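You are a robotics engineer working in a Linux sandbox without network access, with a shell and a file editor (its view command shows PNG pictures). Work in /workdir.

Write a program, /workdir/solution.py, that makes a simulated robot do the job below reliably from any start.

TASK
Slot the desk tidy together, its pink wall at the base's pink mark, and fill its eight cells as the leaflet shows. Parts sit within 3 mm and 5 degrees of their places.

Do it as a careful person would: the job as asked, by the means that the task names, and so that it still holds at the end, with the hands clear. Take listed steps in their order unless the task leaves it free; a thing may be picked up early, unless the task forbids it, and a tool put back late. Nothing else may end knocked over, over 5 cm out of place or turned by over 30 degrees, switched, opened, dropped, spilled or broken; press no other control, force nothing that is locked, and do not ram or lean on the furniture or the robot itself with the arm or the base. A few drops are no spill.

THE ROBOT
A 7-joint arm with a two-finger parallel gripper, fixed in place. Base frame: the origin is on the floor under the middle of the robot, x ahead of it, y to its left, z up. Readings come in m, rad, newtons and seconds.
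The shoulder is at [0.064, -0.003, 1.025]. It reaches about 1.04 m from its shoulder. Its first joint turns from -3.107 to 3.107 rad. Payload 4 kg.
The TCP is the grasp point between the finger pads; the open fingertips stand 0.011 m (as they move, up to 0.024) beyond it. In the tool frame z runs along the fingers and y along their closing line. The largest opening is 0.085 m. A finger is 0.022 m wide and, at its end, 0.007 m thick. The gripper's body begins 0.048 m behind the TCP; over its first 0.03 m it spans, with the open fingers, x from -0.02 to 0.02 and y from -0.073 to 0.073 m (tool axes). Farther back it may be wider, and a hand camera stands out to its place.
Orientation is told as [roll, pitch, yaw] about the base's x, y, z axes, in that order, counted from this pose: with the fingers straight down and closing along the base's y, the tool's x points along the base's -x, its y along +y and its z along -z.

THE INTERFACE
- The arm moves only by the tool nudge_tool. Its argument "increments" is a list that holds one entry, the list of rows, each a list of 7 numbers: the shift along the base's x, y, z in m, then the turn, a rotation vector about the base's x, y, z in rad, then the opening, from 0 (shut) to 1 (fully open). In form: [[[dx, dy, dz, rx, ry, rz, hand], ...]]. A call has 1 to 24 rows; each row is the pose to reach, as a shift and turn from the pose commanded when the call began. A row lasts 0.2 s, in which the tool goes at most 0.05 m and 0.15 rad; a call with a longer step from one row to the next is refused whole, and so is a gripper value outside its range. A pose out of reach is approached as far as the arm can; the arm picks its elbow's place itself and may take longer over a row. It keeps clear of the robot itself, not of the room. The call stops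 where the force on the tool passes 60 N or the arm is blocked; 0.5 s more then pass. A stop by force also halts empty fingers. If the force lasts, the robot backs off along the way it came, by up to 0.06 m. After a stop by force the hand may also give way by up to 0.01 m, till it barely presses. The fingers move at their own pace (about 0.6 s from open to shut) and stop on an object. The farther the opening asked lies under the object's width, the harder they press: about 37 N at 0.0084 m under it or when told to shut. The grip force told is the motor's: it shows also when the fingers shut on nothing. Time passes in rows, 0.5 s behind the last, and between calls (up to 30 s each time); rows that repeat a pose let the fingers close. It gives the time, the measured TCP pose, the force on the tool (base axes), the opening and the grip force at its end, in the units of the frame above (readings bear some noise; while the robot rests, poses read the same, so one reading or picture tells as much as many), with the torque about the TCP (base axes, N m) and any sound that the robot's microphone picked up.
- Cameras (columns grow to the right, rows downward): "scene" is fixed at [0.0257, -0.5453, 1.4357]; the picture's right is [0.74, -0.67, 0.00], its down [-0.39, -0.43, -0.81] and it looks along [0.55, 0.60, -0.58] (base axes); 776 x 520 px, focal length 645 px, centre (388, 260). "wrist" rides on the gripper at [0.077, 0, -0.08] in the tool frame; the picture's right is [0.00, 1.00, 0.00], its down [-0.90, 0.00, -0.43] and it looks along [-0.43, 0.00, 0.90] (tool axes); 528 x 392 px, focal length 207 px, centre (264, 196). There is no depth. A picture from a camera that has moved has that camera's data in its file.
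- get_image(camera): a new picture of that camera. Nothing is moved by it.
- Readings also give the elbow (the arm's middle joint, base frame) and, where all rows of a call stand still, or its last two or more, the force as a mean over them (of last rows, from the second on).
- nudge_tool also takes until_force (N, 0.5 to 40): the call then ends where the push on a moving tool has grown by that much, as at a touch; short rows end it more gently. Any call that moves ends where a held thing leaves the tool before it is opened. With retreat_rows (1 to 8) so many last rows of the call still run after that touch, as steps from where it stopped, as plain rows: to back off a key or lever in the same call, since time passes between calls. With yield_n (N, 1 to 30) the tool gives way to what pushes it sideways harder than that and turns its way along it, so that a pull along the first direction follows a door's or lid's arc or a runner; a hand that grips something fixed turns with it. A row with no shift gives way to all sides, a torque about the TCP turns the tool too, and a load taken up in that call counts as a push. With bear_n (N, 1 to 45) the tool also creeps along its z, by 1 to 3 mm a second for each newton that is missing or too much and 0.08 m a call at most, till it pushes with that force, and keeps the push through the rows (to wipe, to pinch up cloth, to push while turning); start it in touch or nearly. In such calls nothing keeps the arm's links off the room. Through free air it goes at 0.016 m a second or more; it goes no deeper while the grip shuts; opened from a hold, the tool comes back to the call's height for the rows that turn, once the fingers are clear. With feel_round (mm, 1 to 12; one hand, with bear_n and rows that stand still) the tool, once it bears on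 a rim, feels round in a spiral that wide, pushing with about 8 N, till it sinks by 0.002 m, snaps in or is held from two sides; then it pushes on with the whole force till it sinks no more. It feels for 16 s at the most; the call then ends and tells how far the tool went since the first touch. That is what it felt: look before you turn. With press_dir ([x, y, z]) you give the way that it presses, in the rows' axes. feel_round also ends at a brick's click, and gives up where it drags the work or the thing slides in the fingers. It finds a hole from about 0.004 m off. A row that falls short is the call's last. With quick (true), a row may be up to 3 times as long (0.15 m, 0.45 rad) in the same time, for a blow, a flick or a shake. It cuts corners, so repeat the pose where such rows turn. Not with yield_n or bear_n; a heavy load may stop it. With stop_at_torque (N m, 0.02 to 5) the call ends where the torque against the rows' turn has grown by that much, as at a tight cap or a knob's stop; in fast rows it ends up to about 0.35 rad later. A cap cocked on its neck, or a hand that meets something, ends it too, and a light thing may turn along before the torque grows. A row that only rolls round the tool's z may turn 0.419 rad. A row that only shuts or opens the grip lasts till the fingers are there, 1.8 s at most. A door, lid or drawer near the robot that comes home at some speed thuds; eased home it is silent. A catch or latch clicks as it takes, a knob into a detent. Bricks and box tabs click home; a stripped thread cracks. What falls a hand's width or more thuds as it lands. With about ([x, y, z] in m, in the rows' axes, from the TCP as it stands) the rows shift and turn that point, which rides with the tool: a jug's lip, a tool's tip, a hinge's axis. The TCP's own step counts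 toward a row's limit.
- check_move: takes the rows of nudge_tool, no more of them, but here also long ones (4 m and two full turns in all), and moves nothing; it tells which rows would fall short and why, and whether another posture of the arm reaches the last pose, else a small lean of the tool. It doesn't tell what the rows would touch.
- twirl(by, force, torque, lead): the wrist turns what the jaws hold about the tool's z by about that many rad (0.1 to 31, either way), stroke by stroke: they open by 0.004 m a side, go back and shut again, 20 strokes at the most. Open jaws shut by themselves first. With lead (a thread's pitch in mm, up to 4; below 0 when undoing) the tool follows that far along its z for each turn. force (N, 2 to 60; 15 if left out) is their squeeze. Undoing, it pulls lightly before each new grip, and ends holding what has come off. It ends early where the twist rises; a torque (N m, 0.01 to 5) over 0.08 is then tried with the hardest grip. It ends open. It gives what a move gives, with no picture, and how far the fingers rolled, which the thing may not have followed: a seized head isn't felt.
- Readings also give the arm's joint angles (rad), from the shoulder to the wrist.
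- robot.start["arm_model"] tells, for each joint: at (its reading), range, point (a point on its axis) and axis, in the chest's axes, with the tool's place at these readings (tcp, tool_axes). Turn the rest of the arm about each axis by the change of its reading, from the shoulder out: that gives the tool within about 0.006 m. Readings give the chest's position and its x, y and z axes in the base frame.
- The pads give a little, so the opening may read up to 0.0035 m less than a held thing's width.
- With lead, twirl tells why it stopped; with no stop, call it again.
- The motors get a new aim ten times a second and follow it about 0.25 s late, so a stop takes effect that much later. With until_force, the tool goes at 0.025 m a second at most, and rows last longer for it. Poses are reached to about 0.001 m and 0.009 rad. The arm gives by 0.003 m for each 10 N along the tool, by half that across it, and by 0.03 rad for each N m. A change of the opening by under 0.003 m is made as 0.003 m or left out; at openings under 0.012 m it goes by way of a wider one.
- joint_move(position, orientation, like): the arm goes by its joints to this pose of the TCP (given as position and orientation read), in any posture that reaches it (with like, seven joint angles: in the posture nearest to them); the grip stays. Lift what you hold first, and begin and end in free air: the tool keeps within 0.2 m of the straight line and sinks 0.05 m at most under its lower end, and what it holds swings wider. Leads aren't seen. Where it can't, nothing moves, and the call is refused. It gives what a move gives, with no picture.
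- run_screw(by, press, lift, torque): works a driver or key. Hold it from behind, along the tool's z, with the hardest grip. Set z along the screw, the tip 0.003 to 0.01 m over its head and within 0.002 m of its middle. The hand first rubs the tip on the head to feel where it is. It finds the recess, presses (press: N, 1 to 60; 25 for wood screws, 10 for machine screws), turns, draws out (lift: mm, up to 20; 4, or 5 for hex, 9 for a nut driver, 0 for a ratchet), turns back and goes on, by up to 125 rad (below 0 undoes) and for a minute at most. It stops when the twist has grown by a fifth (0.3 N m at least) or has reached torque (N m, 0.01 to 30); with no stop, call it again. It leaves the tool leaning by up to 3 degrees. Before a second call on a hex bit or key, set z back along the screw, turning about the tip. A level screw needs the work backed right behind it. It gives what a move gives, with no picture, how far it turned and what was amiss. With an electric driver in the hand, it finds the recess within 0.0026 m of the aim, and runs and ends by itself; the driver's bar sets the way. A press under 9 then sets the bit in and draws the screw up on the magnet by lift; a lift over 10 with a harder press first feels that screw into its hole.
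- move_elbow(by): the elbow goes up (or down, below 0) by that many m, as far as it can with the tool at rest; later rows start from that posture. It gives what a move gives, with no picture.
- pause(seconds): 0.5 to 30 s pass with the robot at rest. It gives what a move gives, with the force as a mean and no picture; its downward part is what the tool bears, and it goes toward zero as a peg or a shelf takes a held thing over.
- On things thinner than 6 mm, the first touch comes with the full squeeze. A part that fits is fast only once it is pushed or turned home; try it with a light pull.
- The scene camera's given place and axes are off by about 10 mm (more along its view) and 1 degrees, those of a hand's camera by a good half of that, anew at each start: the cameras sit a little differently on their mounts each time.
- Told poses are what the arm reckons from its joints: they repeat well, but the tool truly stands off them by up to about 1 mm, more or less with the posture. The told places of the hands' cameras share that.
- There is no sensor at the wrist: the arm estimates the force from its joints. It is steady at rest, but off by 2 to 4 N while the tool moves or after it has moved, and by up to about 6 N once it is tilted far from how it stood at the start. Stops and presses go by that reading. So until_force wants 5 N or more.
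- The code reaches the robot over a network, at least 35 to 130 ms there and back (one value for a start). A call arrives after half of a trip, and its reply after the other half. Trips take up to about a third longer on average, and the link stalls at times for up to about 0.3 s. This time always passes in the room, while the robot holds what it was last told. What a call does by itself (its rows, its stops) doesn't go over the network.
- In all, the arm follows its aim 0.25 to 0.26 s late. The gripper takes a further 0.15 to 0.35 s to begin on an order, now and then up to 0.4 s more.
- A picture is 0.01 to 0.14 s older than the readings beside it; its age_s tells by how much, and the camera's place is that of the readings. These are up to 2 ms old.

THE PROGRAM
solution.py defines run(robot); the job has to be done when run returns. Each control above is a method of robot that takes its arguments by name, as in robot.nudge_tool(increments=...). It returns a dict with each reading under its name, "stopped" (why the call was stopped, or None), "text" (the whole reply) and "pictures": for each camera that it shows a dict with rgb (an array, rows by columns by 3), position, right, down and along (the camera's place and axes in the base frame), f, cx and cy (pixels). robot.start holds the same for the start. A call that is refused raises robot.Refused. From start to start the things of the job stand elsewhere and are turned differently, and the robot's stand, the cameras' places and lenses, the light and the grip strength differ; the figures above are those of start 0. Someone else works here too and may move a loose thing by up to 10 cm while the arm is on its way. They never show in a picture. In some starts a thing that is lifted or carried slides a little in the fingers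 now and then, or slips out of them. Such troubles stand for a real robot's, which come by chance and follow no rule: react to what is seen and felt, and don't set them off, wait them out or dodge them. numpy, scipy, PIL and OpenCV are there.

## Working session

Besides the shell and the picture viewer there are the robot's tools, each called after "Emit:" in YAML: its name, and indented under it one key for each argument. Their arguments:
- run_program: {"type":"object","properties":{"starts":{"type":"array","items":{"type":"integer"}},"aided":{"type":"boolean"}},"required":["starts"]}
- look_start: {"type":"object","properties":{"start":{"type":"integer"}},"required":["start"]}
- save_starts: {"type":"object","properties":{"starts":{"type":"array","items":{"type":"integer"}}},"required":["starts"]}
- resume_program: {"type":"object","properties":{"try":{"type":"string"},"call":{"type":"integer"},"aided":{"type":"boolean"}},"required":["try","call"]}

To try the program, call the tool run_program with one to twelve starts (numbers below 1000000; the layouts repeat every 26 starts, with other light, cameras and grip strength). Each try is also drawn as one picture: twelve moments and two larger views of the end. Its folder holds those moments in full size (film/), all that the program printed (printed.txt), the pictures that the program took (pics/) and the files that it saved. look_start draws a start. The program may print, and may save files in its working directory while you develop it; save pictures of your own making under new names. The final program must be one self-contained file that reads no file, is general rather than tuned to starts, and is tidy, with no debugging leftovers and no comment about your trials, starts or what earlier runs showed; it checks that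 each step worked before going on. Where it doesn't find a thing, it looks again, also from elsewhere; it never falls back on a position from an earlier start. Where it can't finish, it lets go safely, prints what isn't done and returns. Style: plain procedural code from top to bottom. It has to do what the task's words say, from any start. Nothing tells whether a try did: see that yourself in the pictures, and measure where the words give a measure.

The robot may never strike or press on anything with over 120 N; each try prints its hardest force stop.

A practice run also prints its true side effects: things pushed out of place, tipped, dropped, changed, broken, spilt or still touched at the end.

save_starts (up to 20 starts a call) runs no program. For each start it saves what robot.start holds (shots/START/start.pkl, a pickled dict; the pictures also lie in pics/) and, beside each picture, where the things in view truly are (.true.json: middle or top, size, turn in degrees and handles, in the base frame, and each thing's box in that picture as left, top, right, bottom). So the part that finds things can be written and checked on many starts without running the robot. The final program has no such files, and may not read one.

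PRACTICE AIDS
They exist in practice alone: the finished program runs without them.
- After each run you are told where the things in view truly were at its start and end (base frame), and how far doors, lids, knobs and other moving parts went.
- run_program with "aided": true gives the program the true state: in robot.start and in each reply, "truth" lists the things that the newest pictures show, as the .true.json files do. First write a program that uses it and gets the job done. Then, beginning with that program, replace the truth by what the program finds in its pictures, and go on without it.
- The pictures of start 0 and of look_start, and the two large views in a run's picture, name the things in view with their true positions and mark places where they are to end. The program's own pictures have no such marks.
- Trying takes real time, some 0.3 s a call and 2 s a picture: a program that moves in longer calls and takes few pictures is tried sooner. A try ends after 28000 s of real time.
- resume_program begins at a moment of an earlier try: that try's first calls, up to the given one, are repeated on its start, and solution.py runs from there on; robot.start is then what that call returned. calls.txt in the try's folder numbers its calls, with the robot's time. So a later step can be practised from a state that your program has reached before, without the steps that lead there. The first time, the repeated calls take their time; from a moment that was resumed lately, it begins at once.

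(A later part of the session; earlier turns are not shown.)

```bash
cd /workdir && cat src/f_steps.py; cat r9.py; cat s5.py
```

```text
# ---------------------------------------------------------------- handling

MOST_MOVES = 30


def confirm(w, views, one):
    """Checks in a new view that the thing and its neighbours are still in their places."""
    views.append(look(w))
    expected = one.pose
    if refit_loose(w, views, one) < 0.2 or not is_near(expected, one.pose, 0.012, 0.3):
        forget(one)
    moved = notice_moved(w, views[-1:]) if one.pose is not None else [one]
    if moved:
        raise Setback(f'the {moved[0].name} is not where it was')


def close_on(w, grip):
    """Shuts the fingers. A wall that they tip up needs a lift to lie flat between them."""
    if set_opening(w, 0, grip.width - 0.0005):
        return True
    low = w.aim
    if w.reply['grip_width'] > grip.width:
        drive(w, [drawn_in(shift(0, 0, 0.045) @ low)], touch=20, step=0.005)
        if set_opening(w, 0, grip.width - 0.0005):
            return True
        drive(w, [low], touch=7)
    set_opening(w, grip.opening)
    return False


def approach(w, one, way):
    """Brings the hand just over the thing, looking on the way. Gives the poses from there down to the grip."""
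    one.pose, grip, views = way.start, way.grip, []
    closing = (one.pose @ grip.reach)[:3, 1]
    slant = ((0, 0, 1) - closing[2] * closing) / (1 - closing[2] ** 2)
    rise = apply(one.pose, one.corners)[:, 2].max() + 0.012 - lowest(one.pose @ grip.reach, load_of(w))

    def above(height):
        return drawn_in(pose(slant * height) @ one.pose @ grip.reach)

    move(w, upright_path(w, w.aim)[1:])
    w.opening = grip.opening
    hover(w, shift(0, 0, 0.04) @ above(rise))
    confirm(w, views, one)
    move(w, [above(rise)])
    confirm(w, views, one)
    return above(rise), above(rise - 0.004), above(0)


def pick(w, one, way):
    """Takes the thing."""
    over, *down = approach(w, one, way)
    if not (drive(w, down, touch=9) and close_on(w, way.grip)):
        drive(w, [over])
        forget(one)
        raise Setback(f'the fingers did not get hold of the {one.name}')
    w.held, w.way, w.grip = one, way, way.grip.tool


def drag(w, one, way):
    """Presses lightly on the thing and slides it along."""
    *_, on_top = approach(w, one, way)
    forget(one)
    drive(w, [shift(0, 0, -0.008) @ on_top], touch=6, step=0.005)
    path = between(w.aim, pose(way.goal[:3, 3] - way.start[:3, 3]) @ w.aim, 0.008)
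    w.reply = w.robot.nudge_tool(increments=rows_for(w, path), bear_n=8, press_dir=[0, 0, -1])
    w.aim = measured(w)


def release(w, opening):
    one, w.held = w.held, None
    one.pose = measured(w) @ inverse(w.grip)
    set_opening(w, opening)


def height_over(w, place):
    """How far the held thing is above a pose."""
    return (measured(w) @ inverse(w.grip))[2, 3] - place[2, 3]


def check_held(w):
    """Looks how the held thing sits in the fingers, and gives the view."""
    view = look(w)
    if refit_held(w, view) < 0.15:
        raise Setback(f'the {w.held.name} has shifted in the fingers')
    return view


def line_up(w, *goals):
    """Brings the held part over the tidy and to some poses in the base's frame, with a look before each."""
    hover(w, w.base.pose @ goals[0] @ w.grip)
    for goal in goals:
        if refit_tidy(w, [check_held(w)]) < TIDY_SEEN:
            raise Setback('the tidy is not where it was')
        move(w, [drawn_in(w.base.pose @ goal @ w.grip)], touch=9)


def slot_long_wall(w, seat, wiggle):
    """Leans the wall so that one edge of its tabs finds the slots, draws it home and rights it."""
    slots = pose(seat[:3, 3])

    def leaning(x, y, z, lean):
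        return slots @ shift(x * MM, y * MM, z * MM) @ turn('y', -lean) @ shift(3 * MM, 0, 9 * MM) @ inverse(slots) @ seat

    def follow(*stations):
        drive(w, [w.base.pose @ leaning(*s) @ w.grip for s in stations], touch=18, step=0.003)
        return height_over(w, w.base.pose @ seat)

    line_up(w, leaning(0, 0, 35, 16), leaning(0, 0, 8, 16), leaning(0, 0, 4, 16))
    follow((0, 0, -2.3, 16), (-2, 1.2 * wiggle, -2.8, 16), (-4, -1.2 * wiggle, -3.2, 16), (-5.5, 0, -3.6, 16))
    return follow((-4.5, 0, -4.5, 11), (-4, 0, -6, 6)) < 0.007 and follow((-3.5, 0, -8, 2), (-3, 0, -10.5, 0)) < 0.005


def slot_cross_wall(w, seat, wiggle):
    """Lowers the wall in a zigzag until its notches have found the long walls, and on as far as the fingers can."""
    def follow(*stations, **manner):
        drive(w, [w.base.pose @ shift(x * MM, 0, z * MM) @ seat @ w.grip for x, z in stations], **manner)
        return height_over(w, w.base.pose @ seat) / MM

    line_up(w, *(shift(0, 0, z * MM) @ seat for z in (60, 46, 43)))
    top, sway, short = follow((0, 31), touch=7, step=0.003), 2.5 * wiggle, short_of_seat(w.held, w.grip) / MM
    zigzag = [(x, top - down) for down, x in enumerate((sway, -sway, sway / 2, 0, 0), 1)]
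    if follow(*zigzag, step=0.0015) > top - 3:
        return False
    return follow((0, short or -2), touch=10, step=0.004) < short + 4


def fill_cell(w, seat, wiggle):
    """Lowers the item into its cell until it stands."""
    line_up(w, *(shift(0, 0, z * MM) @ seat for z in (70, 66)))
    drive(w, [w.base.pose @ shift(0, 0, -0.003) @ seat @ w.grip], touch=7, step=0.005)
    return height_over(w, w.base.pose @ seat) < 0.008


def review(w, one):
    """Takes the hand away from the part in the tidy and looks how it sits."""
    move(w, upright_path(w, w.aim)[1:])
    set_opening(w, FULL_OPENING)
    crosswise = min(lookouts(w, one.pose[:, 3], ROUND_LOOKS), key=lambda tool: abs(tool[:3, 0] @ w.aim[:3, 0]))
    views = [look(w)] + look_from(w, [crosswise])
    refit_tidy(w, views)
    inspect(w, views, one, 0.75 if one.seatings < 3 else 1)


def put_in(w, one, seat):
    """Brings the held part into its seat and lets go of it there."""
    insert = {'long': slot_long_wall, 'cross': slot_cross_wall}.get(one.kind, fill_cell)
    if not any(insert(w, seat, wiggle) for wiggle in (1, 1.8, -1.4)):
        raise Setback(f'the {one.name} does not go in')
    release(w, slight_opening(one))
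    one.seatings += 1
    review(w, one)


def is_stuck(w, one):
    """Whether it is a cross wall that has found its notches but not gone home."""
    seat = w.base.pose @ one.seat
    rise = one.pose[2, 3] - seat[2, 3]
    return one.kind == 'cross' and rise < 0.03 and is_near(shift(0, 0, rise) @ seat, one.pose, 0.006, 0.15)


def press_home(w, one):
    """Presses a cross wall down with one fingertip on either side of the middle long wall."""
    one.presses += 1
    edge, opening = w.base.pose @ one.seat @ one.top_edge, 0.04
    tool = min((edge @ tool_pose((0, 0, -0.002), spin) @ shift(0, 0, -fingertip(opening)) for spin in (90, -90)),
               key=strain)
    move(w, upright_path(w, w.aim)[1:])
    w.opening = opening
    travel(w, shift(0, 0, 0.04) @ tool)
    drive(w, [tool], touch=10 + 5 * one.presses, step=0.005)
    review(w, one)


def lower(w, goal):
    """Lowers the held thing from above a pose until it touches. Gives how far it stays above that pose."""
    hover(w, goal @ w.grip)
    drive(w, upright_path(w, shift(0, 0, -0.008) @ goal @ w.grip)[::-1], touch=7, step=0.005)
    return height_over(w, goal)


def set_down(w, one, goal):
    """Sets the held thing down in this pose. A wall that isn't stood upright will come to rest by itself."""
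    flops = one.is_wall and tilt(goal[:3, 2]) > 30
    hover(w, goal @ w.grip)
    if not flops:
        check_held(w)
    if lower(w, goal) > 0.012:
        raise Setback(f'something is in the way of the {one.name}')
    release(w, w.way.grip.opening)
    one.pose = goal
    if flops:
        forget(one)


def put_aside(w):
    """Sets the held thing down on a free spot of the mat, however it hangs in the fingers."""
    one, rest = w.held, pose(rotation=w.way.goal[:3, :3])
    one.pose = measured(w) @ inverse(w.grip)
    goal = best_station(w, one, mat_places(w, one, rest), w.grip, w.way.grip.opening, known(w, one) + w.scenery, 0.012)[1]
    if goal is None:
        raise Setback(f'there is no room for the {one.name} on the mat')
    lower(w, goal)
    release(w, w.way.grip.opening)
    forget(one)


# ---------------------------------------------------------------- the job

def misfit(w, one):
    """How far the thing is from its seat, as a share of the 3 mm or 5 degrees allowed, and that seat."""
    seat = max((seat for _, seat in seats_of(w, one)), key=lambda seat: np.trace(seat[:3, :3].T @ one.pose[:3, :3]))
    miss = untwist(inverse(seat @ pose(one.middle)) @ one.pose @ pose(one.middle))
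    angle = np.degrees(np.linalg.norm(miss[3:5] if one.kind == 'tube' else miss[3:]))
    return max(np.linalg.norm(miss[:3] * (1, 1, 0.6)) / 0.003, angle / 5), seat


def inspect(w, views, one, allowed):
    """Measures a part that should be in its seat, and counts it as placed if it is."""
    starts = [one.pose, misfit(w, one)[1]]
    if best_fit(w, views, one, known(w, one), starts, slack_of(3, 3, 3, 3, 3, 3), (8, 5, 3, 2)) < 0.15:
        forget(one)
        raise Setback(f'the {one.name} is not seen in its place')
    share, seat = misfit(w, one)
    one.placed = share < allowed
    if one.placed and one.is_wall:
        one.pose = seat
        for slot in w.base.pieces:
            if slot.colour == 'hole' and abs(slot.corners[:, 0].mean() - one.seat[0, 3]) < 0.01:
                slot.colour = 'wood'


def inspect_all(w, parts):
    """Looks at the tidy from all sides and measures these parts."""
    move(w, upright_path(w, w.aim)[1:])
    set_opening(w, FULL_OPENING)
    views = look_from(w, lookouts(w, w.base.pose[:, 3], ROUND_LOOKS))
    refit_tidy(w, views)
    for one in parts:
        inspect(w, views, one, 1)


def advance(w, one):
    """Makes one move that brings the part nearer to its seat."""
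    one.moves += 1
    lost = [other for other in w.things if other.pose is None and (other is one or other.last_seen is not None)]
    if lost:
        survey(w, lost[0])
        if one.pose is not None and misfit(w, one)[0] < 0.75:
            inspect_all(w, [one])
        return
    if is_stuck(w, one) and one.presses < 3:
        press_home(w, one)
        return
    moved, way = plan_next(w, one)
    if not way:
        if misfit(w, one)[0] < 1.5:
            inspect_all(w, [one])
        if not one.placed:
            forget(one)
            raise Setback(f'there is no room to take the {one.name}')
    elif way.purpose == 'drag':
        drag(w, moved, way)
    elif way.purpose == 'seat':
        seat = inverse(w.base.pose) @ way.goal
        pick(w, one, way)
        put_in(w, one, seat)
    else:
        pick(w, moved, way)
        set_down(w, moved, way.goal)


def recover(w):
    """Gets the hand up and away, looks what has been pushed, and sets down what is held."""
    if drive(w, upright_path(w, w.aim, 0.08)[1:]) or lowest(measured(w), load_of(w)) > ceiling(w) + 0.05:
        swing_home(w)
    if w.base.placed:
        refind_tidy(w, [look(w)])
    if w.held:
        put_aside(w)


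def attempt(w, step, *arguments):
    """Takes a step; after a setback it says what went wrong, and recovers."""
    for _ in range(4):
        try:
            step(w, *arguments)
            return
        except (Setback, w.robot.Refused) as setback:
            print(f'Setback: {setback}.')
            step, arguments = recover, ()


def work(w):
    """Puts the parts in, in their order, until a last look shows them all in place or one of them can't be done."""
    while not w.held:
        if not next_part(w):
            attempt(w, inspect_all, w.things[1:])
        one = next_part(w)
        if not one or one is w.base or one.moves >= MOST_MOVES:
            return
        attempt(w, advance, one)


def run(robot):
    base = make_base()
    w = SimpleNamespace(robot=robot, reply=robot.start, opening=FULL_OPENING, held=None, way=None, grip=None,
                        offset=np.zeros(3), offsets=[], table=TABLE, mat=MAT, scenery=[], ignored=[], reserved=[],
                        base=base, things=[base] + make_parts())
    w.aim = measured(w)
    for _ in range(3):
        if not base.placed:
            attempt(w, get_bearings)
    work(w)
    attempt(w, recover)
    undone = [one.name for one in w.things[1:] if not one.placed]
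    print('Not in place: ' + ', '.join(undone) + '.' if undone else 'The desk tidy is put together and filled.')
"""Monte Carlo: can a fallen wall be stood up?"""
from t8 import *
import re

def fine(o): P=points_on(o.pieces,0.002)*(1,0,1); return np.vstack([P+(0,0.0025,0),P-(0,0.0025,0)])
def hits(w,o):
    P=apply(o.pose,fine(o))
    for q in known(w,o)+w.scenery[2:]:
        h=apply(inverse(q.pose),P)@q.planes[:,:3].T+q.planes[:,3]
        if (np.maximum.reduceat(h,q.firsts,axis=1)<-0.0003).any(): return True
    return P[:,2].min()<0.7455
def case(R,mode):
    k=R.choice([x for x in range(26) if x!=17]); w,P=world(k); j=R.integers(8); o=P[j]
    for q in P[:j]: q.pose=w.base.pose@q.seat; q.placed=True
    home=o.pose; a=o.pose[:3,3]; b=(w.base.pose@o.seat)[:3,3]; yaw=heading(o.seat[:,0]); o.moves=1
    for _ in range(300):
        if mode=='mat':
            c=a+(b-a)*R.random()**2+R.normal(0,0.035,3); o.pose=shift(c[0],c[1],0.749)@turn('z',yaw+R.normal(0,20))@turn('x',R.choice([90,-90]))@pose(-o.middle)
            if beyond_mat(w,c)>-0.01: continue
        elif mode=='rack':
            c=a+R.normal(0,0.03,3)*np.abs(home[:3,:3]@[0.3,1,0]); o.pose=shift(c[0],c[1],0.771)@turn('z',yaw+R.normal(0,5))@turn('x',R.choice([90,-90]))@pose(-o.middle)
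            near=[abs(apply(inverse(r.pose),c)[1]) for r in w.scenery[2:] if abs(apply(inverse(r.pose),c)[0])<0.045]
            if not near or not (min(near)<0.01 or sorted(near+[1])[1]<0.04): continue
        else:
            s=R.choice([1,-1]); up=R.choice([0,180]); o.pose=shift(*a[:2],0)@turn('z',yaw)@shift(R.normal(0,0.008),s*R.uniform(0.012,0.04),0)@turn('x',R.choice([1,-1])*R.uniform(25,45))@turn('x',up)@(turn('y',14) if up and o.kind=='cross' else np.eye(4))
            Q=apply(o.pose,o.corners); low=Q[Q[:,2].argmin()]; foot=apply(o.pose,apply(o.top_edge,np.zeros(3)) if up else np.zeros(3))
            o.pose=shift(*(o.pose[:2,3]-foot[:2]),0.746-low[2])@o.pose
        if not hits(w,o): return k,w,o
for it in range(int(sys.argv[2])) if __name__=="__main__" else []:
    mode=sys.argv[3:][it%len(sys.argv[3:])]; c=case(np.random.default_rng([int(sys.argv[1]),it]),mode)
    if not c: continue
    k,w,o=c; c=apply(o.pose,o.middle); tl=round(tilt(o.pose[:3,2]))
    t0=time.time(); line=chain(w,o,False); print(it,mode,k,w.base.pose[:2,3],o.name,tl,((c-w.base.pose[:3,3])[:2]).round(2),f'{time.time()-t0:.0f}s',' '.join(re.sub(r'\[.*','',x) if x[:4]!='FAIL' else 'FAIL' for x in line)[:200],flush=True)
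from s3 import *
from collections import Counter
def why(w,o,grips):
    obs=[q for q in obstacles_of(w,o) if q.is_wall or q.placed or q.kind in('mat','slope','rack')]; C=Counter(); ok=[]
    for g in grips:
        for t in turns_of(o):
            p=o.pose@t@g.reach
            if abs(p[2,1])>=0.8 or p[2,2]>=-0.45: continue
            H=apply(p,hand_points(g.opening)); b=[q.kind for q in obs if clearance(w,H,[q])<0.0027]
            if not b and strain(p)<np.inf: ok.append(g)
            C[('S' if strain(p)==np.inf else '')+'+'.join(sorted(set(b)))]+=1
    return ok,dict(sorted(C.items(),key=lambda c:len(c[0]))[:7])
ims=[]
for a in sys.argv[1:]:
    seed,it,mode=a.split(','); k,w,o=case(np.random.default_rng([int(seed),int(it)]),mode)
    G=span_grips(o) if mode=='mat' else edge_grips(o,o.top_edge,places_along(o)) if tilt(o.pose[:3,2])<90 else edge_grips(o,turn('x',180),places_along(o)[:5])+edge_grips(o,shift(0,0,-0.009)@turn('x',180),places_along(o)[5:])
    ok,C=why(w,o,G); print(a,o.name,len(ok),C); ims.append(cv2.resize(top(w,o),None,fx=.6,fy=.6,interpolation=cv2.INTER_AREA))
save(ims,3)
```

```bash
cd /workdir && cat src/b_vision.py
```

```text
# ---------------------------------------------------------------- pictures

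MOUNT = shift(0.077, 0, -0.08) @ turn('y', -25.5) @ turn('z', 90)
WOOD = np.array([150., 119., 80.])
# colour: (hue, its tolerance, least saturation)
HUES = {'red': (1, 9, 0.55), 'orange': (22, 6.5, 0.68), 'wood': (33, 6, 0.35), 'yellow': (48, 10, 0.62),
        'green': (118, 26, 0.35), 'teal': (175, 22, 0.35), 'blue': (224, 18, 0.4), 'purple': (278, 22, 0.35),
        'pink': (336, 15, 0.3)}


def ramp(values, low, high):
    return np.clip((values - low) / (high - low), 0, 1)


def make_view(picture, opening):
    """A wrist picture with the tool pose that it was taken from."""
    axes = Rotation.from_matrix(np.column_stack([picture[k] for k in ('right', 'down', 'along')])).as_matrix()
    return SimpleNamespace(rgb=picture['rgb'], f=picture['f'], centre=np.array([picture['cx'], picture['cy']]) - 0.5,
                           told=pose(picture['position'], axes) @ inverse(MOUNT), opening=opening, maps={})


def tool_of(w, view):
    return pose(-w.offset) @ view.told


def camera_of(w, view):
    return tool_of(w, view) @ w.mount


def to_pixels(view, local):
    """Pixels for points in the camera's frame."""
    return local[..., :2] / np.maximum(local[..., 2:], 1e-3) * view.f + view.centre


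def project(w, view, points):
    return to_pixels(view, apply(inverse(camera_of(w, view)), points))


def rays_of(view, camera, pixels):
    return unit(np.column_stack([(pixels - view.centre) / view.f, np.ones(len(pixels))])) @ camera[:3, :3].T


def sample(image, pixels):
    return map_coordinates(image, [pixels[..., 1], pixels[..., 0]], order=1, mode='constant')


def silhouette(w, view, things):
    """A mask, a little too large, of where the things show."""
    mask = np.zeros(view.rgb.shape[:2], np.float32)
    for one in things:
        to_camera = inverse(camera_of(w, view)) @ one.pose
        for part in one.pieces:
            local = apply(to_camera, part.corners)
            if local[:, 2].min() > 0.002:
                cv2.fillConvexPoly(mask, cv2.convexHull(np.round(to_pixels(view, local)).astype(np.int32)), 1)
    return cv2.dilate(mask, np.ones((7, 7), np.uint8))


def shade(w, view, colour):
    """How much each pixel is of a colour, from 0 to 1; 'free' is what the hand doesn't hide."""
    if colour in view.maps:
        return view.maps[colour]
    if colour == 'free':
        hand = make_hand(view.opening)
        hand.pose = tool_of(w, view)
        result = 1 - silhouette(w, view, [hand])
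        result[int(view.centre[1] + 0.78 * view.f):] = 0
    elif colour == 'rgb':
        result = view.rgb * w.balance
    elif colour == 'hsv':
        result = cv2.cvtColor(cv2.GaussianBlur(shade(w, view, 'rgb'), (0, 0), 0.6) / 255, cv2.COLOR_RGB2HSV)
    else:
        hue, saturation, value = np.moveaxis(shade(w, view, 'hsv'), 2, 0)
        if colour == 'hole':
            around = cv2.morphologyEx(value, cv2.MORPH_CLOSE, np.ones((27, 27), np.uint8))
            result = ramp(1 - value / (around + 0.01), 0.15, 0.55)
        elif colour == 'white':
            result = ramp(saturation, 0.38, 0.18) * ramp(value, 0.2, 0.35)
        elif colour == 'black':
            result = ramp(saturation, 0.65, 0.5) * ramp(value + 0.28 * saturation, 0.36, 0.28)
        else:
            middle, tolerance, least = HUES[colour]
            off = np.abs((hue - middle + 180) % 360 - 180)
            result = (ramp(off, 1.4 * tolerance, 0.8 * tolerance) * ramp(saturation, least - 0.1, least + 0.05)
                      * ramp(value, 0.06, 0.12))
    view.maps[colour] = result.astype(np.float32)
    return view.maps[colour]


# ---------------------------------------------------------------- fitting models to pictures

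def outline(w, view, group, others):
    """Points on the borders of the group's pieces that should show in the view.

    Gives the points, their pixels, the outward directions in the picture, and the colours inside and outside.
    """
    camera = camera_of(w, view)
    points, ahead, colours = [], [], []
    for one in group:
        to_camera = inverse(camera) @ one.pose
        for part in one.pieces:
            local = apply(to_camera, part.corners)
            if part.colour == 'wood' or local[:, 2].min() < 0.01:
                continue
            pixels = to_pixels(view, local)
            ring = cv2.convexHull(pixels.astype(np.float32), returnPoints=False).ravel()
            lengths = np.linalg.norm(pixels[np.roll(ring, -1)] - pixels[ring], axis=1)
            marks = np.r_[0, np.cumsum(lengths)]
            along = np.linspace(0, marks[-1], int(np.clip(marks[-1] / 3, 8, 120)), endpoint=False) + 0.5
            edge = np.clip(np.searchsorted(marks, along) - 1, 0, len(ring) - 1)
            a, b = part.corners[ring[edge]], part.corners[np.roll(ring, -1)[edge]]
            spot = a + (b - a) * np.clip((along - marks[edge]) / (lengths[edge] + 1e-9), 0, 1)[:, None]
            points.append(apply(one.pose, spot))
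            ahead.append(apply(one.pose, spot + unit(b - a) * 1e-4))
            colours += [part.colour] * len(spot)
    if not points:
        return np.zeros((0, 3)), np.zeros((0, 2)), np.zeros((0, 2)), np.zeros((0, 2), object)
    points, colours = np.vstack(points), np.array(colours, object)
    pixels = project(w, view, points)
    normals = unit(project(w, view, np.vstack(ahead)) - pixels) @ np.array([[0, -1], [1, 0]])
    free = shade(w, view, 'free')
    keep = np.flatnonzero(np.minimum(sample(free, pixels + 3 * normals), sample(free, pixels - 3 * normals)) > 0.99)
    points, pixels, normals, colours = points[keep], pixels[keep], normals[keep], colours[keep]
    scene, origin = group + others, camera[:3, 3]
    depth, inside = cast(scene, origin, rays_of(view, camera, pixels - 0.3 * normals))
    beyond, outside = cast(scene, origin, rays_of(view, camera, pixels + 2 * normals))
    reach = np.linalg.norm(points - origin, axis=1)
    keep = (inside == colours) & (outside != colours) & (depth > reach - 0.006) & (beyond > reach - 0.012)
    return points[keep], pixels[keep], normals[keep], np.column_stack([inside, outside])[keep]


def find_edges(w, view, pixels, normals, colours, span):
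    """Looks across each border for the step from its colour to another. Gives the offsets and the steps' sizes."""
    steps = np.arange(-span - 3, span + 3.01, 0.5)
    track = pixels[:, None] + steps[None, :, None] * normals[:, None]
    rgb = shade(w, view, 'rgb')
    profile = np.stack([sample(rgb[..., k], track) for k in range(3)], -1)
    slope = np.linalg.norm(profile[:, 5:-3] - profile[:, 3:-5], axis=2)
    match, white = np.zeros(track.shape[:2]), colours[:, 0] == 'white'
    for colour in set(colours[:, 0]):
        match[colours[:, 0] == colour] = sample(shade(w, view, colour), track[colours[:, 0] == colour])
    drop = match[:, :-8] - match[:, 8:]
    drop[white] = np.maximum(drop, 0.5 * ramp(slope, 10, 20) * np.minimum(match[:, :-8], match[:, 8:]))[white]
    for colour in set(colours[white, 1]) - {'', 'wood'}:
        banded = white & (colours[:, 1] == colour)
        beyond = sample(shade(w, view, colour), track[banded])
        drop[banded] = beyond[:, 8:] - beyond[:, :-8]
    free = sample(shade(w, view, 'free'), track) > 0.99
    drop, steps = np.clip(drop, 0, 1) * free[:, :-8] * free[:, 8:], steps[4:-4]
    merit = np.minimum(slope, 25 + 0.1 * slope) * drop * np.exp(-0.5 * (steps / (span + 1)) ** 2)
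    rows, best = np.arange(len(pixels)), merit.argmax(1)
    close = np.abs(steps[None] - steps[best][:, None]) <= 1.0
    best = (slope * close).argmax(1)
    close = np.abs(steps[None] - steps[best][:, None]) <= 1.5
    weight = np.clip(slope - 0.6 * slope[rows, best][:, None], 0, None) * close + 1e-9
    return (weight * steps).sum(1) / weight.sum(1), drop[rows, best] * ramp(slope[rows, best], 4, 10)


def edge_equations(w, view, group, others, span):
    """Per border point: the point, how its pixel moves outwards as it moves, the offset found and its weight."""
    points, pixels, normals, colours = outline(w, view, group, others)
    if not len(points):
        return points, points, np.zeros(0), np.zeros(0)
    offsets, sizes = find_edges(w, view, pixels, normals, colours, span)
    camera = camera_of(w, view)
    local = apply(inverse(camera), points)
    inwards = -(normals * local[:, :2]).sum(1) / local[:, 2]
    gradient = np.column_stack([normals, inwards]) * (view.f / local[:, 2:]) @ camera[:3, :3].T
    return points, gradient, offsets, ramp(sizes, 0.2, 0.5)


def motion_rows(frame, points, gradient):
    """How the pixels move with a twist of the points in this frame."""
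    local, along = apply(inverse(frame), points), gradient @ frame[:3, :3]
    return np.hstack([along, np.cross(local, along)])


def solve(rows, offsets, weights, drift, slack, scale):
    """Robust least squares step. The unknowns have drifted from where they are expected within their slack."""
    step = np.zeros(len(slack))
    for width in (4 * scale, 2 * scale, scale, scale, scale):
        robust = weights / (1 + ((rows @ step - offsets) / width) ** 2)
        scaled = rows * slack
        step = slack * np.linalg.solve(scaled.T @ (scaled * robust[:, None]) + np.eye(len(slack)),
                                       scaled.T @ (robust * offsets) - drift / slack)
    return step


def slack_of(x=0.0, y=0.0, z=0.0, roll=0.0, pitch=0.0, yaw=0.0):
    """How far a fit may expect to move, in mm and degrees."""
    return np.r_[np.array([x, y, z]) * MM, np.radians([roll, pitch, yaw])] + 1e-7


def fit(w, views, group, others, slack, spans=(6, 4, 3, 2), frame=None):
    """Moves the group as one body onto the edges in the views. Gives the share of its borders that is found.

    In that share the few borders that alone tell of some way of moving count for more.
    """
    frame = pose(apply(group[0].pose, group[0].middle)) if frame is None else frame
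    starts, total = [one.pose for one in group], np.eye(4)
    for span in spans:
        parts = [edge_equations(w, view, group, others, span) for view in views]
        points, gradient, offsets, weights = (np.concatenate(p) for p in zip(*parts))
        if weights.sum() < 8:
            return 0.0
        rows = motion_rows(frame @ total, points, gradient)
        step = solve(rows, offsets, 0.2 * weights, untwist(total), slack, 0.25 * span)
        total = total @ twist(step)
        for one, start in zip(group, starts):
            one.pose = frame @ total @ inverse(frame) @ start
    leverage = (rows @ inverse(rows.T @ rows + np.diag(slack_of(1, 1, 1, 1, 1, 1) ** -2)) * rows).sum(1)
    found = weights * (np.abs(rows @ step - offsets) < 1.0)
    return np.average(found, weights=leverage) * len(found) / (len(found) + 15)


def calibrate(w, views, base, spans):
    """Fits the camera's place on the hand together with the base's pose. Gives the share of borders found."""
    frame, first, total, found = base.pose, w.mount, np.zeros(12), 0.0
    slack = np.r_[slack_of(30, 30, 10, yaw=10), slack_of(10, 10, 10, 1.5, 1.5, 1.5)]
    for span in spans:
        parts = []
        for view in views:
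            points, gradient, offsets, weights = edge_equations(w, view, [base], [], span)
            parts.append((np.hstack([motion_rows(base.pose, points, gradient),
                                     -motion_rows(camera_of(w, view), points, gradient)]), offsets, weights))
        rows, offsets, weights = (np.concatenate(p) for p in zip(*parts))
        step = solve(rows, offsets, weights, total, slack, 0.25 * span)
        total += step
        base.pose, w.mount = frame @ twist(total[:6]), first @ twist(total[6:])
        found = (weights * (np.abs(rows @ step - offsets) < 1.0)).sum() / (len(weights) + 15)
    for view in views:
        view.maps.pop('free', None)
    return found


def balance_colours(w, views, base):
    """Sets the colour gains so that the base's bare top looks as wood does under white light."""
    spots = apply(base.pose, np.array(list(itertools.product((-0.024, 0, 0.024), (-0.04, -0.02, 0, 0.02, 0.04), [0]))))
    seen = []
    for view in views:
        pixels = project(w, view, spots)
        pixels = pixels[sample(shade(w, view, 'free'), pixels) > 0.99]
        seen.append(np.column_stack([sample(view.rgb[..., k].astype(float), pixels) for k in range(3)]))
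        view.maps.clear()
    w.balance = WOOD / np.median(np.vstack(seen), axis=0)


# ---------------------------------------------------------------- searching the table

CELL = 2 * MM
GRID = np.stack(np.meshgrid(np.arange(0.15, 0.95, CELL), np.arange(-0.65, 0.85, CELL), indexing='ij'), -1)


def cells_of(points):
    """The column and row of the table's grid under each point."""
    return np.round((points[:, 1::-1] - GRID[0, 0, ::-1]) / CELL).astype(np.int32)


def layer(w, views, colours, height, known=()):
    """A map of the table at one height: how well the views agree on these colours. Steep views count most."""
    spots = np.dstack([GRID, np.full(GRID.shape[:2], height)]).astype(np.float32)
    total, count = np.zeros((2,) + GRID.shape[:2], np.float32)
    for view in views:
        camera = camera_of(w, view).astype(np.float32)
        rays = spots - camera[:3, 3]
        pixels = to_pixels(view, rays @ camera[:3, :3]).astype(np.float32)
        free = shade(w, view, 'free') * (1 - silhouette(w, view, known))
        weight = cv2.remap(free, pixels, None, cv2.INTER_LINEAR) * (rays[..., 2] ** 2 / (rays ** 2).sum(2)) ** 4
        total += weight * cv2.remap(sum(shade(w, view, c) for c in colours), pixels, None, cv2.INTER_LINEAR)
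        count += weight
    return total / np.maximum(count, 0.003)


def stamp(corners_list, placing, size):
    """The top view of some pieces as a small picture in the table's grid."""
    picture = np.zeros((size * 4, size * 4), np.uint8)
    for corners in corners_list:
        spots = apply(placing, corners)[:, 1::-1] / CELL * 4 + size * 2 - 0.5
        cv2.fillConvexPoly(picture, cv2.convexHull(np.round(spots).astype(np.int32)), 255)
    return cv2.resize(picture, (size, size), interpolation=cv2.INTER_AREA).astype(np.float32) / 255


def propose(evidence, corners_list, rest, yaws, count, gap):
    """The likeliest poses at which a footprint, resting so, fills the evidence and has none from a gap around it."""
    cells = int(gap / CELL)
    reach = max(np.linalg.norm(apply(rest, c)[:, :2], axis=1).max() for c in corners_list)
    size = 2 * (int(reach / CELL) + cells) + 11
    best, best_yaw = np.full(evidence.shape, -1.0, np.float32), np.zeros(evidence.shape)
    for yaw in yaws:
        inside = stamp(corners_list, turn('z', yaw) @ rest, size)
        grown = cv2.dilate(inside, cv2.getStructuringElement(cv2.MORPH_ELLIPSE, (2 * cells + 1,) * 2))
        around = cv2.dilate(grown, np.ones((7, 7))) - grown
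        score = cv2.filter2D(evidence, -1, inside / inside.sum() - around / around.sum())
        best_yaw[score > best] = yaw
        best = np.maximum(best, score)
    found = []
    while len(found) < count and best.max() > 0.12:
        at = np.unravel_index(best.argmax(), best.shape)
        found.append(shift(*GRID[at], 0) @ turn('z', best_yaw[at]) @ rest)
        cv2.fillConvexPoly(best, cv2.convexHull(cells_of(apply(found[-1], np.vstack(corners_list)))), -1)
        cv2.circle(best, (int(at[1]), int(at[0])), 12, -1, -1)
    return found


def find_base(w, views, base, height):
    """Finds the bare base by its six slots and its mark."""
    evidence = layer(w, views, ('hole', 'pink'), height)
    tried = []
    for guess in propose(evidence, [p.corners for p in base.pieces[1:]], shift(0, 0, height), range(0, 360, 3), 4, 0.002):
        base.pose = guess
        tried.append((fit(w, views, [base], [], slack_of(20, 20, 15, 1, 1, 10)), base.pose))
    found, base.pose = max(tried, key=lambda t: t[0], default=(0, None))
    return found


def beyond_mat(w, points):
    """How far the points are outside the mat's edges, seen from above."""
    mat = w.scenery[0]
    return (np.abs(points[..., :2] - mat.pose[:2, 3]) - mat.corners.max(0)[:2]).max(-1)


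def guesses(w, views, one, others, count):
    """Poses in which the thing might stand or lie on the table."""
    corners, floor = [p.corners for p in one.pieces], w.table + 3 * MM
    known = [other for other in others if other.kind != 'base']
    near_mat = (beyond_mat(w, GRID) < (0.01 if one.colour == 'white' else 0.25)).astype(np.float32)

    def evidence(height, widest):
        seen = layer(w, views, [one.colour], height, known)
        return near_mat * cv2.morphologyEx(seen, cv2.MORPH_TOPHAT, np.ones((int(widest / CELL) | 1,) * 2))

    if one.is_wall:
        foot = w.mat - one.corners[:, 2].min()
        seen = evidence(foot + (one.top - 4 * MM if one.kind == 'long' else 0.034), 0.04)
        found = propose(seen, corners, shift(0, 0, foot), range(0, 180, 3), count, 0.006)
        return found + [p @ turn('z', 180) for p in found if one.kind == 'cross']
    seen = np.minimum(evidence(floor + 0.012, 0.08), evidence(floor + one.body - 0.008, 0.08))
    standing = propose(seen, corners, shift(0, 0, floor), range(0, 90, 15) if one.kind == 'box' else [0], count, 0.01)
    lying = propose(evidence(floor + 0.7 * one.width, 0.08), corners,
                    shift(-one.top / 2, 0, floor + one.width / 2) @ turn('y', 90), range(0, 180, 10), count, 0.01)
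    return standing + lying + [p @ shift(0, 0, one.top) @ turn('x', 180) for p in lying]


def coverage(w, views, one, others):
    """How much of the thing's visible surface has its colour, and how many pixels that is judged by.

    The colour tells little where the same is behind the thing, as the table is for white. A long wall looks much
    the same all along, so its colour counts against it where it shows beyond its ends.
    """
    region = one
    if one.kind == 'long':
        region = thing('', '', one.colour, [block(one.colour, (-150, 150), (-3, 3), (0, one.top / MM))])
        region.pose = one.pose
    total = count = telling = 0.0
    for view in views:
        pixels, camera = project(w, view, apply(one.pose, region.corners)), camera_of(w, view)
        low, high = np.maximum(pixels.min(0), 0), np.minimum(pixels.max(0), view.rgb.shape[1::-1])
        if (high - low).min() < 1:
            continue
        step, eye = max(1.5, np.sqrt(np.prod(high - low) / 2500)), camera[:3, 3]
        pixels = np.stack(np.meshgrid(*(np.arange(a, b, step) for a, b in zip(low, high))), -1).reshape(-1, 2)
        pixels = pixels[sample(shade(w, view, 'free'), pixels) > 0.99]
        pixels = pixels[cast([region], eye, rays_of(view, camera, pixels))[1] == one.colour]
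        rays, seen = rays_of(view, camera, pixels), sample(shade(w, view, one.colour), pixels)
        depth, backdrop = cast(others, eye, rays)
        backdrop[np.isinf(depth) & (beyond_mat(w, eye + rays * (w.mat - eye[2]) / rays[:, 2:]) > -0.004)] = 'white'
        shows, vague = cast([one], eye, rays)[0] < depth, backdrop == one.colour
        total += step ** 2 * (seen * np.where(vague, 0.075, 1))[shows].sum()
        count += step ** 2 * (np.where(vague, 0.15, 1)[shows].sum() + (region is not one) * seen[~shows & ~vague].sum())
        telling += step ** 2 * (shows & ~vague).sum()
    return total / (count + 1), telling


def best_fit(w, views, one, others, starts, slack, spans, frame=None):
    """Fits the thing from each of some poses and leaves it at the best. Gives its rating."""
    tried = []
    for one.pose in starts:
        share = fit(w, views, [one], others, slack, spans, frame)
        tried.append((share * coverage(w, views, one, others)[0], one.pose))
    rating, one.pose = max(tried, key=lambda t: t[0])
    return rating


def squared(one):
    """The nearest pose in which the thing stands upright or lies level."""
    up = one.pose[2, :3]
    wanted = np.eye(3)[np.abs(up).argmax()] * np.sign(up[np.abs(up).argmax()])
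    if one.kind == 'tube' and abs(up[2]) < 0.7:
        wanted = unit(up * (1, 1, 0))
    return one.pose @ about(one.middle, twist(np.r_[0, 0, 0, np.cross(wanted, up)]))


def settle(w, views, one, others, spans=(8, 5, 3, 2)):
    """Fits a thing at rest and rates the result. It is taken to lean only if that fits better."""
    given, square = one.pose, squared(one)
    slack = slack_of(6, 6, 1, 0.5, 0.5, 5) if one.is_wall else slack_of(8, 8, 3, 0.2, 0.2, 12)
    rating = best_fit(w, views, one, others, [square], slack, spans)
    if one.is_wall and rating > 0.05:
        starts = [one.pose @ shift(x * MM, 0, 0) for x in (0, -12, 12, -24, 24, -44, 44)]
        rating = best_fit(w, views, one, others, starts, slack, spans[1:])
    elif 0.1 < rating < 0.45:
        starts = [shift(x * MM, y * MM, 0) @ one.pose for x, y in ((0, 0), (6, 0), (-6, 0), (0, 6), (0, -6))]
        rating = best_fit(w, views, one, others, starts + [square], slack, (4, 3, 2))
    level_pose = one.pose
    beyond = beyond_mat(w, apply(one.pose, np.vstack([one.middle, one.corners])))
    doubtful = rating < (0.55 if one.is_wall else 0.2) or (beyond[0] > -0.003 and beyond.min() < 0)
    if (doubtful and rating > 0.05) or tilt(square[:3, :3] @ given[2, :3]) > 2:
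        pitched = [level_pose @ shift(0, 0, 0.006) @ turn('y', a) for a in (-5, 5) if one.is_wall and rating > 0.2]
        leaning = best_fit(w, views, one, others, [given, level_pose] + pitched, slack_of(5, 5, 3, 6, 6, 5), spans[1:])
        rating, one.pose = (leaning, one.pose) if leaning > 1.2 * rating else (rating, level_pose)
    return rating


def nearest_views(w, views, one, count):
    """The views that show the thing from nearest by."""
    corners, middle = apply(one.pose, one.corners), apply(one.pose, one.middle)
    showing = [v for v in views if sample(shade(w, v, 'free'), project(w, v, corners)).mean() > 0.3]
    return sorted(showing, key=lambda v: np.linalg.norm(camera_of(w, v)[:3, 3] - middle))[:count]


def search(w, views, one, others, starts):
    """The poses in which the thing may rest near these, each with its rating."""
    results = []
    for one.pose in starts:
        near = nearest_views(w, views, one, 3)
        if near:
            results.append((settle(w, near, one, others), one.pose))
    one.pose = None
    return results


def colour_gauge(w, views, colour, others):
    """A function that tells for points in space how well the views agree that something of this colour is there."""
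    solids, maps = others + [one for one in w.scenery if one.kind != 'slope'], []
    for view in views:
        camera, seen = camera_of(w, view), cv2.GaussianBlur(shade(w, view, colour), (0, 0), 1)[::2, ::2]
        pixels = 2.0 * np.indices(seen.shape)[::-1].reshape(2, -1).T
        depth, colours = cast(solids, camera[:3, 3], rays_of(view, camera, pixels))
        colours[np.isinf(depth)] = 'white'
        useless = (colours == colour).reshape(seen.shape) | (shade(w, view, 'free')[::2, ::2] < 1)
        depth = np.where(cv2.dilate(useless.astype(np.uint8), np.ones((3, 3))), -1, depth.reshape(seen.shape))
        maps.append((view, inverse(camera).astype(np.float32), np.pad(seen, 1), np.pad(depth, 1, constant_values=-1)))

    def gauge(points):
        total, count, points = 0.2, 0.7, points.astype(np.float32)
        for view, to_camera, seen, depth in maps:
            local = apply(to_camera, points)
            column, row = np.clip(to_pixels(view, local) / 2 + 1.5, 0, np.array(seen.shape[::-1]) - 1).astype(int).T
            shows = np.linalg.norm(local, axis=1) < depth[row, column] + 0.002
            total, count = total + shows * seen[row, column], count + shows
        return total / count * (points[:, 2] > w.table)

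    return gauge


def hunt(w, views, one, others):
    """Like search, but for any pose at all: many trial poses grope their way into the thing's colour."""
    gauge, random = colour_gauge(w, views, one.colour, others), np.random.default_rng(len(w.offsets))
    points = np.vstack([0.85 * p.corners + 0.15 * p.corners.mean(0) for p in one.pieces if p.colour == one.colour])
    points = points[np.unique(np.round(points / 0.012), axis=0, return_index=True)[1]] - one.middle

    def rate(middles, turns):
        spots = middles[:, None] + points @ turns.as_matrix().transpose(0, 2, 1)
        return gauge(spots.reshape(-1, 3)).reshape(len(middles), -1).mean(1)

    spots = GRID[::3, ::3][(np.abs(GRID[::3, ::3] - w.base.pose[:2, 3]) < (0.28, 0.55)).all(2)]
    spots = np.vstack([np.column_stack([spots, np.full(len(spots), w.mat + z)]) for z in np.arange(0.004, 0.14, 0.01)])
    chances = gauge(spots).astype(float) ** 12
    middles = spots[random.choice(len(spots), 6000, p=chances / chances.sum())]
    turns = Rotation.from_quat(random.normal(size=(len(middles), 4)))
    rates = rate(middles, turns)
    for keep, stride in zip(np.geomspace(600, 60, 90).astype(int), np.geomspace(0.015, 0.0015, 90)):
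        best = np.argsort(-rates)[:keep]
        middles, turns, rates = middles[best], turns[best], rates[best]
        steps = random.normal(size=(keep, 6)) * random.uniform(0, stride, (keep, 6))
        moved, turned = middles + steps[:, :3], turns * Rotation.from_rotvec(steps[:, 3:] / 0.03)
        better = rate(moved, turned) > rates
        middles[better] = moved[better]
        turns = Rotation.from_quat(np.where(better[:, None], turned.as_quat(), turns.as_quat()))
        rates = rate(middles, turns)
    results, tried = [], []
    for k in np.argsort(-rates):
        one.pose = pose(middles[k], turns[k].as_matrix()) @ pose(-one.middle)
        extent = np.r_[middles[k], np.ptp(apply(one.pose, one.corners), axis=0)]
        near = nearest_views(w, views, one, 4)
        if near and len(tried) < 4 and all(np.abs(extent - other).max() > 0.008 for other in tried):
            tried.append(extent)
            flips = [one.pose @ about(one.middle, turn(axis, angle)) for axis, angle in
                     [('x', 0), ('x', 180), ('y', 180), ('z', 180)][:4 if one.kind == 'cross' else 2]]
            best_fit(w, near, one, others, flips, slack_of(6, 6, 6, 10, 10, 10), (10, 6, 4, 3, 2))
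            results.append((settle(w, near, one, others), one.pose))
    one.pose = None
    return results


def find_mat(w, views):
    """The middle of the mat that the base lies on, and its depth and length in mm."""
    wood = layer(w, views, ['wood'], w.mat, [one for one in w.things if one.pose is not None and one.kind != 'base'])
    labels = cv2.connectedComponents(cv2.morphologyEx((wood > 0.5).astype(np.uint8), cv2.MORPH_OPEN, np.ones((9, 9))))[1]
    under_base = tuple(np.round((w.base.pose[:2, 3] - GRID[0, 0]) / CELL).astype(int))
    spots = GRID[labels == labels[under_base]]
    low, high = spots.min(0), spots.max(0)
    return shift(*(low + high) / 2, w.mat), *(high - low) / MM
```

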